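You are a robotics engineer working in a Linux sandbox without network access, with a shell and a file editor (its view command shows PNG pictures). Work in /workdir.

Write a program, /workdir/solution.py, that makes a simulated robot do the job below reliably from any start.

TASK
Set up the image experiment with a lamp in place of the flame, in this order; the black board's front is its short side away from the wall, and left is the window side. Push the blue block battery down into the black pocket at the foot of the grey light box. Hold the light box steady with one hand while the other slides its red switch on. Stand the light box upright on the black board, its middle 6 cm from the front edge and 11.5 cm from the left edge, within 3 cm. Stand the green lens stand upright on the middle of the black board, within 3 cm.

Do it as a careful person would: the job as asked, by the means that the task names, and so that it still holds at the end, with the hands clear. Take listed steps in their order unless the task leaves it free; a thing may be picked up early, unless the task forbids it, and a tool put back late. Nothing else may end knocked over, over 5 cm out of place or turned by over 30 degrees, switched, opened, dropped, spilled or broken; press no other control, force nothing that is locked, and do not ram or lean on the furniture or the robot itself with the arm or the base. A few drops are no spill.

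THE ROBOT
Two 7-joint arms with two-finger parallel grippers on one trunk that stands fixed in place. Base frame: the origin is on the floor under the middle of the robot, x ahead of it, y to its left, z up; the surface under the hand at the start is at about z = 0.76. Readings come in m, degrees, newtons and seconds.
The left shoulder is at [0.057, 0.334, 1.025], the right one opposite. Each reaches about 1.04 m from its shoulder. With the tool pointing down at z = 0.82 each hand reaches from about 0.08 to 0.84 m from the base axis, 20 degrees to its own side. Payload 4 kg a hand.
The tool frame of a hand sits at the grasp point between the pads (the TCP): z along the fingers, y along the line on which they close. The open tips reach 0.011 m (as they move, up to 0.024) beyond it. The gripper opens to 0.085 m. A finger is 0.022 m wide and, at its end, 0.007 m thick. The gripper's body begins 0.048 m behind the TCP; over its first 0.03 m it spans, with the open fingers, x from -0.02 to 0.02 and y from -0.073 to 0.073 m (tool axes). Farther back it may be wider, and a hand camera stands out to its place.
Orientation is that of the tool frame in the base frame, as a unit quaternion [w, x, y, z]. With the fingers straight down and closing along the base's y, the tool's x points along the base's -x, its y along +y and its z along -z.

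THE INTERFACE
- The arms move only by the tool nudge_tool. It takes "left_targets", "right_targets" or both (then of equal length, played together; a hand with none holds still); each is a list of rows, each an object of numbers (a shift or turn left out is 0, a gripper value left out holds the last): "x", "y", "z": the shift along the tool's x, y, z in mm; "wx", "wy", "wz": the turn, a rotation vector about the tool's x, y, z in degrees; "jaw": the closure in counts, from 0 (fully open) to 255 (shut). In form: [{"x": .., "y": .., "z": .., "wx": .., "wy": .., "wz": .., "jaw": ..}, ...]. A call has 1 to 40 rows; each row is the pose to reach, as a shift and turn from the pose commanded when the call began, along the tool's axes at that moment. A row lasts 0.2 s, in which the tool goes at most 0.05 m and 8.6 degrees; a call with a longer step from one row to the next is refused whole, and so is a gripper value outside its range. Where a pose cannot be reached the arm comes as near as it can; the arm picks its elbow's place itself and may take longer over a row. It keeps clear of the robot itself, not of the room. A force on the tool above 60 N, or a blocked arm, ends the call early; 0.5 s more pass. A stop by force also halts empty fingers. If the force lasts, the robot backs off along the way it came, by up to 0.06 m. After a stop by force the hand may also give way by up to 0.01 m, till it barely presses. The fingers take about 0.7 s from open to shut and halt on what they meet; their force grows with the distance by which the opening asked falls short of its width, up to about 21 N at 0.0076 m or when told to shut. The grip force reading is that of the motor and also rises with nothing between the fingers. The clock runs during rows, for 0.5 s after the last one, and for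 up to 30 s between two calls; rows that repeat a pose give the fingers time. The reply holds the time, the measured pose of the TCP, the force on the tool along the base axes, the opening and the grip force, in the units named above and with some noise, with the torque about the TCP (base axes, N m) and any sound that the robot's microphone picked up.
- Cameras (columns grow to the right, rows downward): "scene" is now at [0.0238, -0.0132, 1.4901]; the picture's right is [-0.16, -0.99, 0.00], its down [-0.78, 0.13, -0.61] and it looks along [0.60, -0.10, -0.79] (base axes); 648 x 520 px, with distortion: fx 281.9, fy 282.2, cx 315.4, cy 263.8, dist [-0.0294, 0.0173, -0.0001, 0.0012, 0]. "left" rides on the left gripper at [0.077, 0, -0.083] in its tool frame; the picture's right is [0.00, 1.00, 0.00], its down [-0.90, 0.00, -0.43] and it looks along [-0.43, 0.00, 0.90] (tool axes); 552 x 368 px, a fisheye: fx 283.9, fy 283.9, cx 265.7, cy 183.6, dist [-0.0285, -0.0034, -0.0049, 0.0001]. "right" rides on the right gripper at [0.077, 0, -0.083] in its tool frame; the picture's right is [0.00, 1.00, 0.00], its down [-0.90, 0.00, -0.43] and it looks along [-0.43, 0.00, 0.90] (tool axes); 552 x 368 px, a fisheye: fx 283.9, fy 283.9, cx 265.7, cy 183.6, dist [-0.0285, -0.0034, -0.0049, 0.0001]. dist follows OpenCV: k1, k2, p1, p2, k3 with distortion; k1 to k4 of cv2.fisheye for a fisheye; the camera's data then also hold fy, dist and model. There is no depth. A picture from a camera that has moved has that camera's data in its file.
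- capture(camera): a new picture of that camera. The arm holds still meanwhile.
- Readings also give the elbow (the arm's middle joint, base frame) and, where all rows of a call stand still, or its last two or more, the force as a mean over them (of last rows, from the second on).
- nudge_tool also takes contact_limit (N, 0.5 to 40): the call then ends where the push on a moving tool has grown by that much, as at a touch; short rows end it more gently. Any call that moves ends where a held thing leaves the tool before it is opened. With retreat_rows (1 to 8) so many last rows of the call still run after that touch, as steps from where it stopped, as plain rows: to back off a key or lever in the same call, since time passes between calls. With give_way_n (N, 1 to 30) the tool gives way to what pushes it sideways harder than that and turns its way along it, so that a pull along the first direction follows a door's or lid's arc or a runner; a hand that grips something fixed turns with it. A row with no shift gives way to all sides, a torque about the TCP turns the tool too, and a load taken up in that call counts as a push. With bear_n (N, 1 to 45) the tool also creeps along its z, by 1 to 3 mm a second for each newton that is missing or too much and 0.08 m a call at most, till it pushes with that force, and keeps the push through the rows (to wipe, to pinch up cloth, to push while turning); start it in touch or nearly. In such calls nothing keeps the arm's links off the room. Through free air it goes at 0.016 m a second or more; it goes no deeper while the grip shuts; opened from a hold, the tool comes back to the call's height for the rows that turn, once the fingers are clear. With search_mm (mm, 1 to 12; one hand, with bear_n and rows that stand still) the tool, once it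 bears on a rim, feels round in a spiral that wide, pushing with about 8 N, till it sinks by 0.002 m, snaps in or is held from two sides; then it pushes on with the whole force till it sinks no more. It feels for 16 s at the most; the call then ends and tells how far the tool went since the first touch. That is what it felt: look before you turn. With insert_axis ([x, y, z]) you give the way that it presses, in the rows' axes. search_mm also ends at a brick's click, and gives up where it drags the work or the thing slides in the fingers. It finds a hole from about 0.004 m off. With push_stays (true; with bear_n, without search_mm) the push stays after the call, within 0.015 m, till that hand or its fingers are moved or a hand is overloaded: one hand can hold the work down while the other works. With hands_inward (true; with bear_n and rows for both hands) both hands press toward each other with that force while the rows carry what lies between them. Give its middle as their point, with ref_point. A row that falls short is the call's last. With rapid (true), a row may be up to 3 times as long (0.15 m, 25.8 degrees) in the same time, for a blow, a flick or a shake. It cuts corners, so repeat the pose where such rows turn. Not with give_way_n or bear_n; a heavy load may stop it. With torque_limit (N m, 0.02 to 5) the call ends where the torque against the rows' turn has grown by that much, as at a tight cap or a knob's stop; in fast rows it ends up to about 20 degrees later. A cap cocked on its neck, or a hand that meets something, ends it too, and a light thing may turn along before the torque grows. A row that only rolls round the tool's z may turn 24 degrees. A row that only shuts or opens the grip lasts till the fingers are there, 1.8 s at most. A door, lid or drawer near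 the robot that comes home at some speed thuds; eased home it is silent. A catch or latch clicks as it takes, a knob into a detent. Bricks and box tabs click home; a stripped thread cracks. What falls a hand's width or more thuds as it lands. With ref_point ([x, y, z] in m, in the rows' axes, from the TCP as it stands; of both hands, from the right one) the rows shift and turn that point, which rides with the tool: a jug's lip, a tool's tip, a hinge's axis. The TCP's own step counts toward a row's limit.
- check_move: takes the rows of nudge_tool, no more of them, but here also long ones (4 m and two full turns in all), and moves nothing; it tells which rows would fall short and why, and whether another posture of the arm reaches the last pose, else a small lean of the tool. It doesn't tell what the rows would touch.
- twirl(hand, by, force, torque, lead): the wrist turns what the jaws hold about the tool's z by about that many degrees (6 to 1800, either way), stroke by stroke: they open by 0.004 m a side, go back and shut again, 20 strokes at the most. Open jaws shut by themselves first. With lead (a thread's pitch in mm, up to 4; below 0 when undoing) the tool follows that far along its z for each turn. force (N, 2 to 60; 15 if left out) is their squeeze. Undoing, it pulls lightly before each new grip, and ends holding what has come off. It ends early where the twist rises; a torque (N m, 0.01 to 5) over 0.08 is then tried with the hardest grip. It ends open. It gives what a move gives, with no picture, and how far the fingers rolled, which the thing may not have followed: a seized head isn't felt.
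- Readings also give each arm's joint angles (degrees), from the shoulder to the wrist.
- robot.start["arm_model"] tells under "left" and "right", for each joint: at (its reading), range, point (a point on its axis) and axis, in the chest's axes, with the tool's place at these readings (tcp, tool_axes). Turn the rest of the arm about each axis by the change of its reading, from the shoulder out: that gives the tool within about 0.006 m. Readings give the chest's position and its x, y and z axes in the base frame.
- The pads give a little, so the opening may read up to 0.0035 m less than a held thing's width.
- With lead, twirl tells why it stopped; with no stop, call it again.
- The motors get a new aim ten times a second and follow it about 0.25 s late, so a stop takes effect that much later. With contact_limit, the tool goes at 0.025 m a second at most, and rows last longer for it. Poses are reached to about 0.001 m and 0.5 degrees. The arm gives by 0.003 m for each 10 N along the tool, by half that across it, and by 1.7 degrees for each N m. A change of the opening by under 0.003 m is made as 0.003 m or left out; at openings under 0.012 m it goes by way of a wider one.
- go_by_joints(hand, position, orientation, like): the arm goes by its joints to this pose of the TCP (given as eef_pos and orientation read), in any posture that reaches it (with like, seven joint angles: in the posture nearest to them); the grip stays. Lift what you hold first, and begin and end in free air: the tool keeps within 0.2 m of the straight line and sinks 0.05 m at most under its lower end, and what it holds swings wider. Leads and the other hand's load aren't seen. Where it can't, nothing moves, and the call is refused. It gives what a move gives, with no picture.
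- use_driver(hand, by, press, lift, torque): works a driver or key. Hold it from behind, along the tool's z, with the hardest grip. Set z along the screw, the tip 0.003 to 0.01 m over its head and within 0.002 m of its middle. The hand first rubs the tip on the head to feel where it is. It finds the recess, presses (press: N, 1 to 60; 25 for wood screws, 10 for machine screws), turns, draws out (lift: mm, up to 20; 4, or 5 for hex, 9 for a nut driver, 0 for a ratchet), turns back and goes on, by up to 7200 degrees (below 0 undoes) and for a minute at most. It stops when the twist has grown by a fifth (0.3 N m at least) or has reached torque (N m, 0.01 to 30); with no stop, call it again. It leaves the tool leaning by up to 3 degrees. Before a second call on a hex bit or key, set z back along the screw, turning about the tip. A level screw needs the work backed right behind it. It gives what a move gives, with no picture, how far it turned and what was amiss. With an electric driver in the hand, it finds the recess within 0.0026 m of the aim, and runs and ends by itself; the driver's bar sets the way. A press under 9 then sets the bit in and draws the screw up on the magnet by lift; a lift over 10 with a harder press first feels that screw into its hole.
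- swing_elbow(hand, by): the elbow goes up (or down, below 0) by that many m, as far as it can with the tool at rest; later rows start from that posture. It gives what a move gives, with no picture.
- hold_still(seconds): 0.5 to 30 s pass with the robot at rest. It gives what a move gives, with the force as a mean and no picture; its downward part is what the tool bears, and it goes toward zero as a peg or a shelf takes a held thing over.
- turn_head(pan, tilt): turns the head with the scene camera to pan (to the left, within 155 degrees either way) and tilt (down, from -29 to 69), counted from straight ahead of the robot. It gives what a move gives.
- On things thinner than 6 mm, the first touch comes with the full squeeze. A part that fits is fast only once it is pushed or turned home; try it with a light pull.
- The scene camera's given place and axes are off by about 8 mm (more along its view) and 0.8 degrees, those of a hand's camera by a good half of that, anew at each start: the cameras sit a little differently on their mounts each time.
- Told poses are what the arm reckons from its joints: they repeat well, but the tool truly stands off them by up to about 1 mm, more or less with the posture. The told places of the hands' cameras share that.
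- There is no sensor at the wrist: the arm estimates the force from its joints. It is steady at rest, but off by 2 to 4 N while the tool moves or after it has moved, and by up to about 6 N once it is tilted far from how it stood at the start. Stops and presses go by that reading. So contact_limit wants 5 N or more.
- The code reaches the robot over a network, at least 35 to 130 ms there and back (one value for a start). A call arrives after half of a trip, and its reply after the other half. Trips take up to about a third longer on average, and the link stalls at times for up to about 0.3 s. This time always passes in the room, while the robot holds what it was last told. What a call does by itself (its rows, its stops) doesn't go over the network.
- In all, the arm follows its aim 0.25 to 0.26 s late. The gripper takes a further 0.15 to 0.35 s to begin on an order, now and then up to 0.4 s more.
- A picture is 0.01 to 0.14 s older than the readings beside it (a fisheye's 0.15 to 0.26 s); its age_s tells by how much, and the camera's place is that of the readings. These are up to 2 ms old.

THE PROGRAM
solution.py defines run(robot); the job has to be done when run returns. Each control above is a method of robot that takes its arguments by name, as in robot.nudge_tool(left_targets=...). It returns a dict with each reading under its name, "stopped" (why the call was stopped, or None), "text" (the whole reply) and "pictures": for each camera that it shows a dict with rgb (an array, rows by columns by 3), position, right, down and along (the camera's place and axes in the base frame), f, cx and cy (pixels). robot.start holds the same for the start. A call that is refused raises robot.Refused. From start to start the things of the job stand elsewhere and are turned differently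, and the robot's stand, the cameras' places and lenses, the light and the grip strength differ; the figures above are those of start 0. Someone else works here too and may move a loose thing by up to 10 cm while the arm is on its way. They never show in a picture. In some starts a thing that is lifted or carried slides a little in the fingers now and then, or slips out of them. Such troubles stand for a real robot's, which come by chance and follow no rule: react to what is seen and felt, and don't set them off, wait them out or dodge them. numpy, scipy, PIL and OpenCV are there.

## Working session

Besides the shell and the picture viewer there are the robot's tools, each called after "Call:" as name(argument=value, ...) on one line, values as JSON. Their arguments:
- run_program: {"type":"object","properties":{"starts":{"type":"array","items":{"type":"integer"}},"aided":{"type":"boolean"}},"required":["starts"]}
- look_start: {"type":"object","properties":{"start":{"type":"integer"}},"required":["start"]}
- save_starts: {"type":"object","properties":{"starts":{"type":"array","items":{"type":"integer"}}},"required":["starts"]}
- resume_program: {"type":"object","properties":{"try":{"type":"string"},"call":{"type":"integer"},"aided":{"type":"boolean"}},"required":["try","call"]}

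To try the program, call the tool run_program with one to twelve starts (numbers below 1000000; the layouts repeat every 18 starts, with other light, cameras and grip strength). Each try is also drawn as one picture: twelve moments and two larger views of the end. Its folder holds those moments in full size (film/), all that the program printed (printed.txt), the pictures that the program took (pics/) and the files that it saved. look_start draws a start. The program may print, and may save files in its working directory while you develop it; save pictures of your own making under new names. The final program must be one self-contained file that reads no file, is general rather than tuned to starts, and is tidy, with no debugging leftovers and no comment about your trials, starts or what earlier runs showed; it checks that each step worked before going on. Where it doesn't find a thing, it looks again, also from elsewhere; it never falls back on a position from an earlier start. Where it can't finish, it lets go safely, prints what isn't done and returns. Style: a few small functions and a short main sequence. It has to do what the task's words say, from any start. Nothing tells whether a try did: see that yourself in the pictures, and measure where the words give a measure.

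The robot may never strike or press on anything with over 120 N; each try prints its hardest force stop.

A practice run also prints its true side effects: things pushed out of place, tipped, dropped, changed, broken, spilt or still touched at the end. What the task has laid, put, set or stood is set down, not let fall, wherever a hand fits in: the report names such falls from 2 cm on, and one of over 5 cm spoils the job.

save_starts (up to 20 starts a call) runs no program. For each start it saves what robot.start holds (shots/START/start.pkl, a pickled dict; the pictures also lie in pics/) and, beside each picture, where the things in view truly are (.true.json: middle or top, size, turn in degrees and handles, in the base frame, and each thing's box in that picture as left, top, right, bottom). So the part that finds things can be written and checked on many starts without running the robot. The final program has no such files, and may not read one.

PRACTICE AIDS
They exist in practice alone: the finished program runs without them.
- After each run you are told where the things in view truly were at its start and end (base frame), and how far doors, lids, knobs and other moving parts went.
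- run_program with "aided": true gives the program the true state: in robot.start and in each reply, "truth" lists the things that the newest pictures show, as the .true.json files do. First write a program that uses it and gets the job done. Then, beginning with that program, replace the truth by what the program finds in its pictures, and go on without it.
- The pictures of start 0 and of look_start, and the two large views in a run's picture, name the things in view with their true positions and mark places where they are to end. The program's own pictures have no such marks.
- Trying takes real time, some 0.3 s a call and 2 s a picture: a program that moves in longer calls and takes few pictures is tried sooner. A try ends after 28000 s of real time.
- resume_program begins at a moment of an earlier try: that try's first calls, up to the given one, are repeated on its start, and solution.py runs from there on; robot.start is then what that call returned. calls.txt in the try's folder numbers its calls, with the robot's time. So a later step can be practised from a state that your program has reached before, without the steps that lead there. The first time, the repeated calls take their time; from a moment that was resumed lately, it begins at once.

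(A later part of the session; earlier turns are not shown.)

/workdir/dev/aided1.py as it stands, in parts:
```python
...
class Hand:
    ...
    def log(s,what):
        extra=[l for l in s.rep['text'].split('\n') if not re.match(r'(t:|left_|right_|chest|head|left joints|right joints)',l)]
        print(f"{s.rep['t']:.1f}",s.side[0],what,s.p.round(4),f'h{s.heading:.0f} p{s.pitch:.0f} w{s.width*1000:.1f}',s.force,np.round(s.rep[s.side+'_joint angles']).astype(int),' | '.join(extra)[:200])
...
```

View /tmp/a.png

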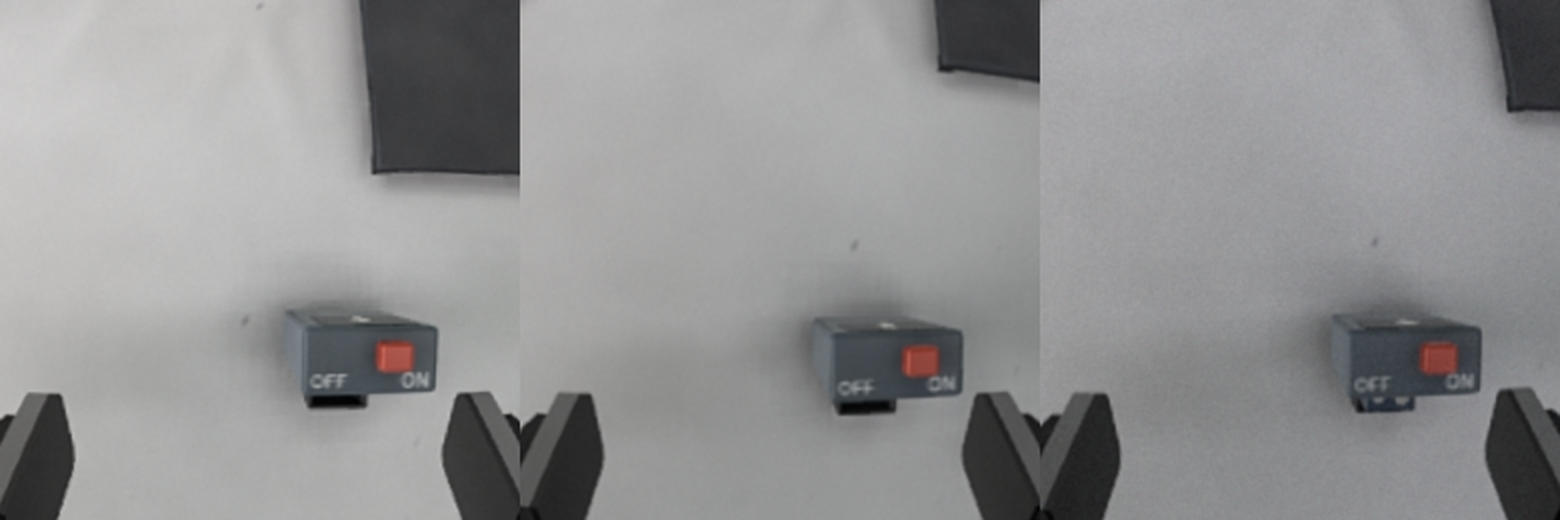

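```bash
cd /workdir; grep -n -B3 -A4 "stopped in row" runs/007_start3/printed.txt | tail -12 | cut -c1-260; grep -c heard runs/00[3-7]*/printed.txt; python - <<'E'
import json,pickle
for t in json.load(open('shots/0/pics/000_right.true.json'))['things']: print(t)
print({k:v for k,v in json.load(open('shots/0/pics/000_right.true.json')).items() if k!='things'})
E
```

```text
36-49.6 l move err 0.4 [0.4199 0.1299 0.9804] h180 p-0 w85.3 [ 1.1 -1.  -1.5] [ 38  18  11  98  -4  64 -25] 
37-53.0 l move err 0.8 [0.4002 0.4508 1.0001] h270 p-0 w85.3 [0.  0.1 0.3] [ 12  11  38 105  -7  67 -62] 
38-56.1 r move err 0.6 [0.3898 0.1095 0.9497] h-0 p-0 w50.4 [-0.3 -1.2 -0.3] [ 38  40 -28  71  18  74 114] 
--
54-   see block battery ([0.346, 0.1, 0.825], -90.0, 0)
55-80.2 r move err 0.4 [0.3778 0.1309 0.8546] h-0 p35 w26.3 [-0.5 -0.7 -1.5] [78 41  9 98 46 40 72] 
56-   see block battery ([0.394, 0.131, 0.825], -90.0, 0)
57:82.9 r move err 8.1 [0.3776 0.1317 0.8181] h-0 p35 w26.3 [ 0.3 -0.8  0.3] [80 45 12 99 47 35 68] stopped in row 2 (right hand): the force on the tool changed by as much as was asked; the commanded pose now lies on the row's line, as far along as the tool go
58-   see block battery ([0.394, 0.132, 0.789], -90.0, 0)
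59-84.3 r grip [0.3777 0.1317 0.8181] h-0 p35 w50.8 [ 0.7 -0.7 -0.3] [80 45 12 99 47 35 68] 
60-85.5 r move err 0.5 [0.3475 0.1315 0.8585] h0 p35 w50.4 [ 1.6  0.1 -1.1] [82 40  9 99 45 42 70] 
61-   see block battery ([0.394, 0.132, 0.789], -90.0, 0)
runs/003_start0/printed.txt:0
runs/004_start0/printed.txt:1
runs/005_start1/printed.txt:1
runs/005_start2/printed.txt:1
runs/005_start3/printed.txt:1
runs/005_start4/printed.txt:1
runs/006_start0/printed.txt:1
runs/006_start1/printed.txt:1
runs/006_start3/printed.txt:1
runs/007_start0/printed.txt:1
runs/007_start1/printed.txt:1
runs/007_start3/printed.txt:1
{'name': 'block battery', 'centre': [0.405, -0.011, 0.784], 'size': [0.026, 0.018, 0.048], 'yaw': -63.0, 'tilt': 0, 'foot_top_z': [0.76, 0.808], 'box': [337, 83, 364, 105]}
{'name': 'light box battery well', 'top': [0.456, 0.191, 0.764], 'size': [0.03, 0.02], 'yaw': -120.0}
{'name': 'light box', 'centre': [0.469, 0.183, 0.818], 'size': [0.06, 0.057, 0.116], 'yaw': -120.0, 'tilt': 0, 'foot_top_z': [0.76, 0.876], 'box': [422, 116, 484, 180]}
{'name': 'light box switch', 'centre': [0.487, 0.182, 0.882], 'handles': [[0.487, 0.182, 0.882]], 'moves': 'slides', 'axis': [-0.5, -0.87, 0.0], 'now': 0.0, 'shut_open': [0.0, 0.016], 'box': [470, 164, 481, 176]}
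{'name': 'base board', 'centre': [0.742, -0.001, 0.768], 'size': [0.222, 0.433, 0.015], 'yaw': 92.0, 'tilt': 0, 'foot_top_z': [0.76, 0.775], 'box': [277, 159, 402, 329]}
{'name': 'medium-focus convex lens stand', 'centre': [0.492, -0.167, 0.82], 'size': [0.066, 0.044, 0.12], 'yaw': 137.0, 'tilt': 0, 'foot_top_z': [0.76, 0.88], 'box': [226, 120, 272, 182]}
{'name': 'concave lens stand', 'centre': [0.67, -0.2, 0.82], 'size': [0.066, 0.044, 0.12], 'yaw': -90.0, 'tilt': 0, 'foot_top_z': [0.76, 0.88], 'box': [210, 224, 253, 279]}
{'time_s': 0.0}
```

```bash
cd /workdir; python - <<'E'
import pickle,numpy as np
from PIL import Image
L=pickle.load(open('runs/007_start3/log.pkl','rb'))
for i,l in enumerate(L): print(i,l['side'][0],l['tag'][:9],l['p'].round(2),end='|')
ims=[L[i]['pic']['rgb'] for i in (16,17,20,21)]
Image.fromarray(np.vstack([np.hstack(ims[:2]),np.hstack(ims[2:])])).resize((1545,1030),Image.LANCZOS).save('/tmp/a.png')
E
```

```text
0 r survey [ 0.36 -0.1   1.1 ]|1 r block bat [0.44 0.13 0.93]|2 r block bat [0.44 0.13 0.93]|3 r block bat [0.44 0.13 0.85]|4 r held [0.44 0.13 0.8 ]|5 r held [ 0.33 -0.03  0.81]|6 r block bat [ 0.33 -0.03  0.89]|7 l light box [0.57 0.21 0.98]|8 l light box [0.57 0.21 0.98]|9 l light box [0.57 0.21 0.92]|10 l held [0.57 0.21 0.87]|11 l held [0.42 0.13 0.89]|12 r light box [0.39 0.11 0.95]|13 r light box [0.4  0.1  0.93]|14 r light box [0.44 0.1  0.95]|15 r light box [0.39 0.13 0.95]|16 r light box [0.35 0.13 0.87]|17 r held [0.33 0.1  0.85]|18 r held [0.33 0.1  0.85]|19 r held [0.38 0.13 0.85]|20 r held [0.38 0.13 0.82]|21 r in [0.35 0.13 0.86]|22 r light box [0.38 0.07 0.96]|23 l light box [0.42 0.26 0.9 ]|24 r light box [0.38 0.07 0.96]|25 r switch [0.42 0.14 0.94]|26 r light box [0.42 0.12 0.96]|27 r board [ 0.45 -0.2   1.1 ]|28 l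 light box [0.42 0.18 1.  ]|29 r base boar [ 0.45 -0.2   1.1 ]|
```

View /tmp/a.png

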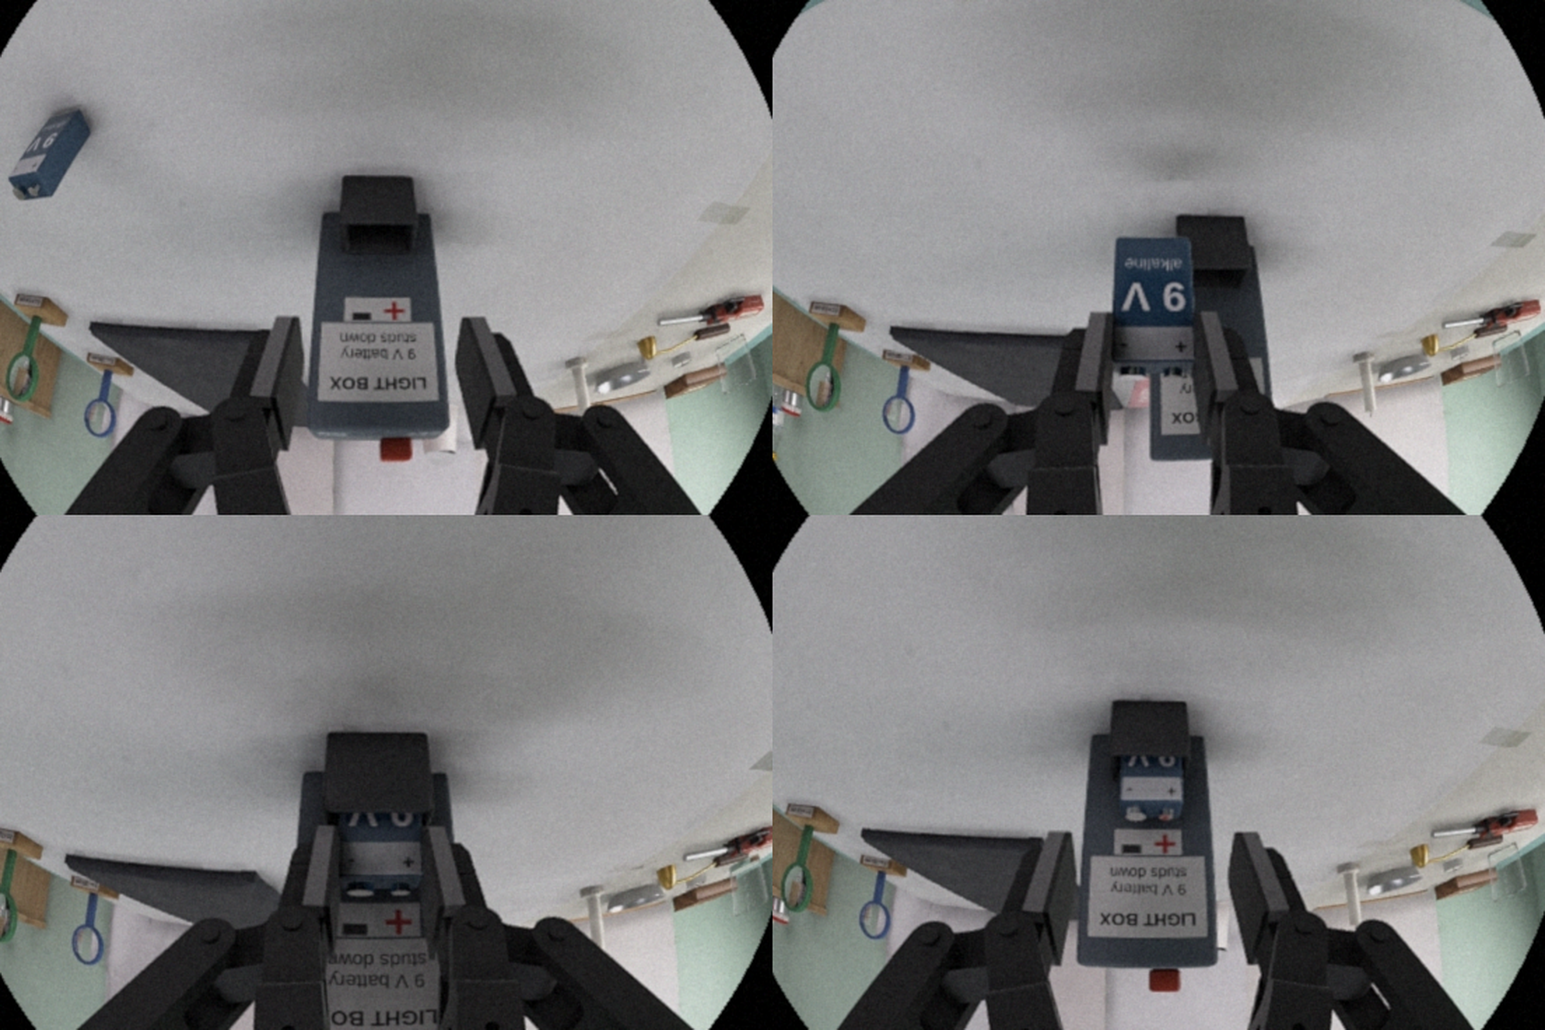

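```bash
cd /workdir; tail -8 runs/007_start0/calls.txt; grep -n "" runs/007_start3/calls.txt | tail -7; grep -n -i "capture" runs/006_start3/calls.txt | sed -n 34,42p; cat > solution.py <<'E'
import numpy as np, cv2
from scipy.spatial.transform import Rotation as Rot
def att(h,p): return (Rot.from_euler('z',h,degrees=True)*Rot.from_euler('y',180-p,degrees=True)).as_quat()
def run(robot):
    q=att(180,15)
    robot.go_by_joints(hand='left',position=[0.47,0.13,0.96],orientation=[float(q[3]),*map(float,q[:3])],like=[25,20,0,90,0,60,-25])
    robot.hold_still(seconds=0.5)
    robot.capture(camera='left')
E
```

```text
73 101.0 s nudge_tool
74 105.1 s nudge_tool
75 105.2 s capture
76 105.4 s capture
77 105.5 s check_move
78 105.6 s check_move
79 105.8 s check_move
80 105.9 s check_move
89:89 122.2 s nudge_tool
90:90 122.3 s capture
91:91 122.4 s capture
92:92 122.5 s check_move
93:93 122.6 s check_move
94:94 122.7 s check_move
95:95 122.8 s check_move
92:92 112.2 s capture
94:94 114.3 s capture
100:100 122.2 s capture
103:103 128.6 s capture
107:107 135.0 s capture
108:108 135.1 s capture
110:110 136.5 s capture
113:113 139.5 s capture
116:116 145.3 s capture
```

Call:
resume_program(try="007_start0", call=74)

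```text
start 0: the program ran to its end; ended at 109 s after 3 calls; force stops 0; side effects: none; picture: runs/008_start0/film.png
truly, at the start (base frame, m): block battery middle [0.405, -0.011, 0.784], turned -63.0 degrees; light box battery well top [0.456, 0.191, 0.764], turned -120.0 degrees; light box middle [0.469, 0.183, 0.818], turned -120.0 degrees; light box switch middle [0.487, 0.182, 0.882], slid to 0.0 (shut 0.0, open 0.016); base board middle [0.742, -0.001, 0.768], turned 92.0 degrees; medium-focus convex lens stand middle [0.492, -0.167, 0.82], turned 137.0 degrees; concave lens stand middle [0.67, -0.2, 0.82], turned -90.0 degrees
truly, at the end (base frame, m): block battery middle [0.331, -0.03, 0.784], turned -90.0 degrees; light box battery well top [0.393, 0.129, 0.764], turned -90.0 degrees; light box middle [0.408, 0.128, 0.818], turned -90.0 degrees; light box switch middle [0.424, 0.12, 0.882], slid to 0.016 (shut 0.0, open 0.016); base board middle [0.742, -0.001, 0.768], turned 92.0 degrees; medium-focus convex lens stand middle [0.492, -0.167, 0.82], turned 137.0 degrees; concave lens stand middle [0.67, -0.2, 0.82], turned -90.0 degrees; candle middle [0.63, 0.44, 0.804], turned -70.0 degrees; card sign middle [0.829, 0.191, 0.764], turned -90.0 degrees; convex lens middle [0.854, 0.296, 0.842], turned -80.0 degrees; paper lens cup middle [0.847, 0.293, 0.798], turned -66.0 degrees
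truly, parts that move: light box switch slides from 0 (shut) to 16 (open) mm: 0 at the start, 0 to 16 on the way, 16 at the end; lighter trigger slides from 0 (shut) to 8 (open) mm: -0 at the start, -0 to -0 on the way, -0 at the end
```

Call:
resume_program(try="007_start3", call=89)

```text
start 3: the program ran to its end; ended at 126 s after 3 calls; force stops 0; side effects: none; picture: runs/009_start3/film.png
truly, at the start (base frame, m): block battery middle [0.438, 0.127, 0.784], turned -28.0 degrees; light box battery well top [0.546, 0.204, 0.764], turned -79.0 degrees; light box middle [0.561, 0.207, 0.818], turned -79.0 degrees; light box switch middle [0.576, 0.218, 0.882], slid to 0.0 (shut 0.0, open 0.016); base board middle [0.789, -0.062, 0.768], turned 93.0 degrees; medium-focus convex lens stand middle [0.55, -0.25, 0.82], turned -90.0 degrees
truly, at the end (base frame, m): block battery middle [0.393, 0.132, 0.789], turned -90.0 degrees; light box battery well top [0.392, 0.131, 0.764], turned -90.0 degrees; light box middle [0.407, 0.131, 0.818], turned -90.0 degrees; light box switch middle [0.423, 0.123, 0.882], slid to 0.016 (shut 0.0, open 0.016); base board middle [0.789, -0.062, 0.768], turned 93.0 degrees; medium-focus convex lens stand middle [0.55, -0.25, 0.82], turned -90.0 degrees; candle middle [0.68, 0.39, 0.804], turned -70.0 degrees; concave lens stand middle [0.72, -0.25, 0.82], turned -90.0 degrees; card sign middle [0.879, 0.141, 0.764], turned -90.0 degrees
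truly, parts that move: light box switch slides from 0 (shut) to 16 (open) mm: 0 at the start, 0 to 16 on the way, 16 at the end; lighter trigger slides from 0 (shut) to 8 (open) mm: -0 at the start, -0 to -0 on the way, -0 at the end
```

Call:
resume_program(try="006_start3", call=106)

```text
start 3: the program ran to its end; ended at 139 s after 3 calls; force stops 0; side effects: none; picture: runs/010_start3/film.png
truly, at the start (base frame, m): block battery middle [0.438, 0.127, 0.784], turned -28.0 degrees; light box battery well top [0.546, 0.204, 0.764], turned -79.0 degrees; light box middle [0.561, 0.207, 0.818], turned -79.0 degrees; light box switch middle [0.576, 0.218, 0.882], slid to 0.0 (shut 0.0, open 0.016); base board middle [0.789, -0.062, 0.768], turned 93.0 degrees; medium-focus convex lens stand middle [0.55, -0.25, 0.82], turned -90.0 degrees
truly, at the end (base frame, m): block battery middle [0.391, 0.129, 0.789], turned -91.0 degrees; light box battery well top [0.391, 0.13, 0.764], turned -90.0 degrees; light box middle [0.406, 0.13, 0.818], turned -90.0 degrees; light box switch middle [0.422, 0.122, 0.882], slid to 0.016 (shut 0.0, open 0.016); base board middle [0.789, -0.062, 0.768], turned 93.0 degrees; medium-focus convex lens stand middle [0.55, -0.25, 0.82], turned -90.0 degrees; candle middle [0.68, 0.39, 0.804], turned -70.0 degrees; concave lens stand middle [0.72, -0.25, 0.82], turned -90.0 degrees; card sign middle [0.879, 0.141, 0.764], turned -90.0 degrees
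truly, parts that move: light box switch slides from 0 (shut) to 16 (open) mm: 0 at the start, 0 to 16 on the way, 16 at the end; lighter trigger slides from 0 (shut) to 8 (open) mm: -0 at the start, -0 to -0 on the way, -0 at the end
```

```bash
cd /workdir; python - <<'E'
import glob,numpy as np
from PIL import Image
ims=[np.array(Image.open(sorted(glob.glob(f'runs/{r}/pics/*left.png'))[-1]).convert('RGB'))[100:330,170:370] for r in ('008_start0','009_start3','010_start3')]
ims.append(np.array(Image.open(sorted(glob.glob('runs/007_start3/pics/*right.png'))[10]).convert('RGB'))[100:330,170:370])
Image.fromarray(np.hstack(ims)).resize((1600,460),Image.LANCZOS).save('/tmp/a.png')
print([im.max((0,1)) for im in ims])
E
```

```text
[array([195, 190, 189], dtype=uint8), array([177, 178, 180], dtype=uint8), array([252, 251, 255], dtype=uint8), array([180, 180, 181], dtype=uint8)]
```

View /tmp/a.png

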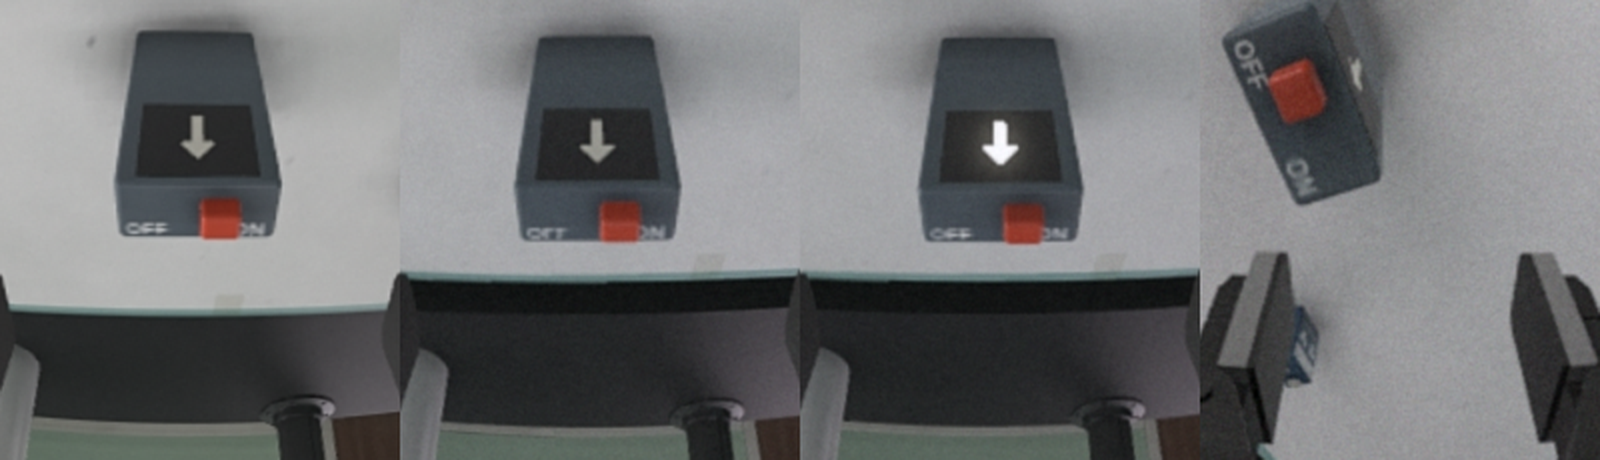

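```bash
cd /workdir; python - <<'E'
import pickle,numpy as np
from PIL import Image
L=pickle.load(open('runs/006_start3/log.pkl','rb'))
M=pickle.load(open('runs/006_start0/log.pkl','rb'))
ims=[L[i]['pic']['rgb'] for i in (41,42,46,48,49)]+[M[48]['pic']['rgb']]+[L[i]['pic']['rgb'] for i in (4,23,28)]
Image.fromarray(np.vstack([np.hstack(ims[k:k+3]) for k in (0,3,6)])).save('/tmp/a.png')
E
```

```text
(no output)
```

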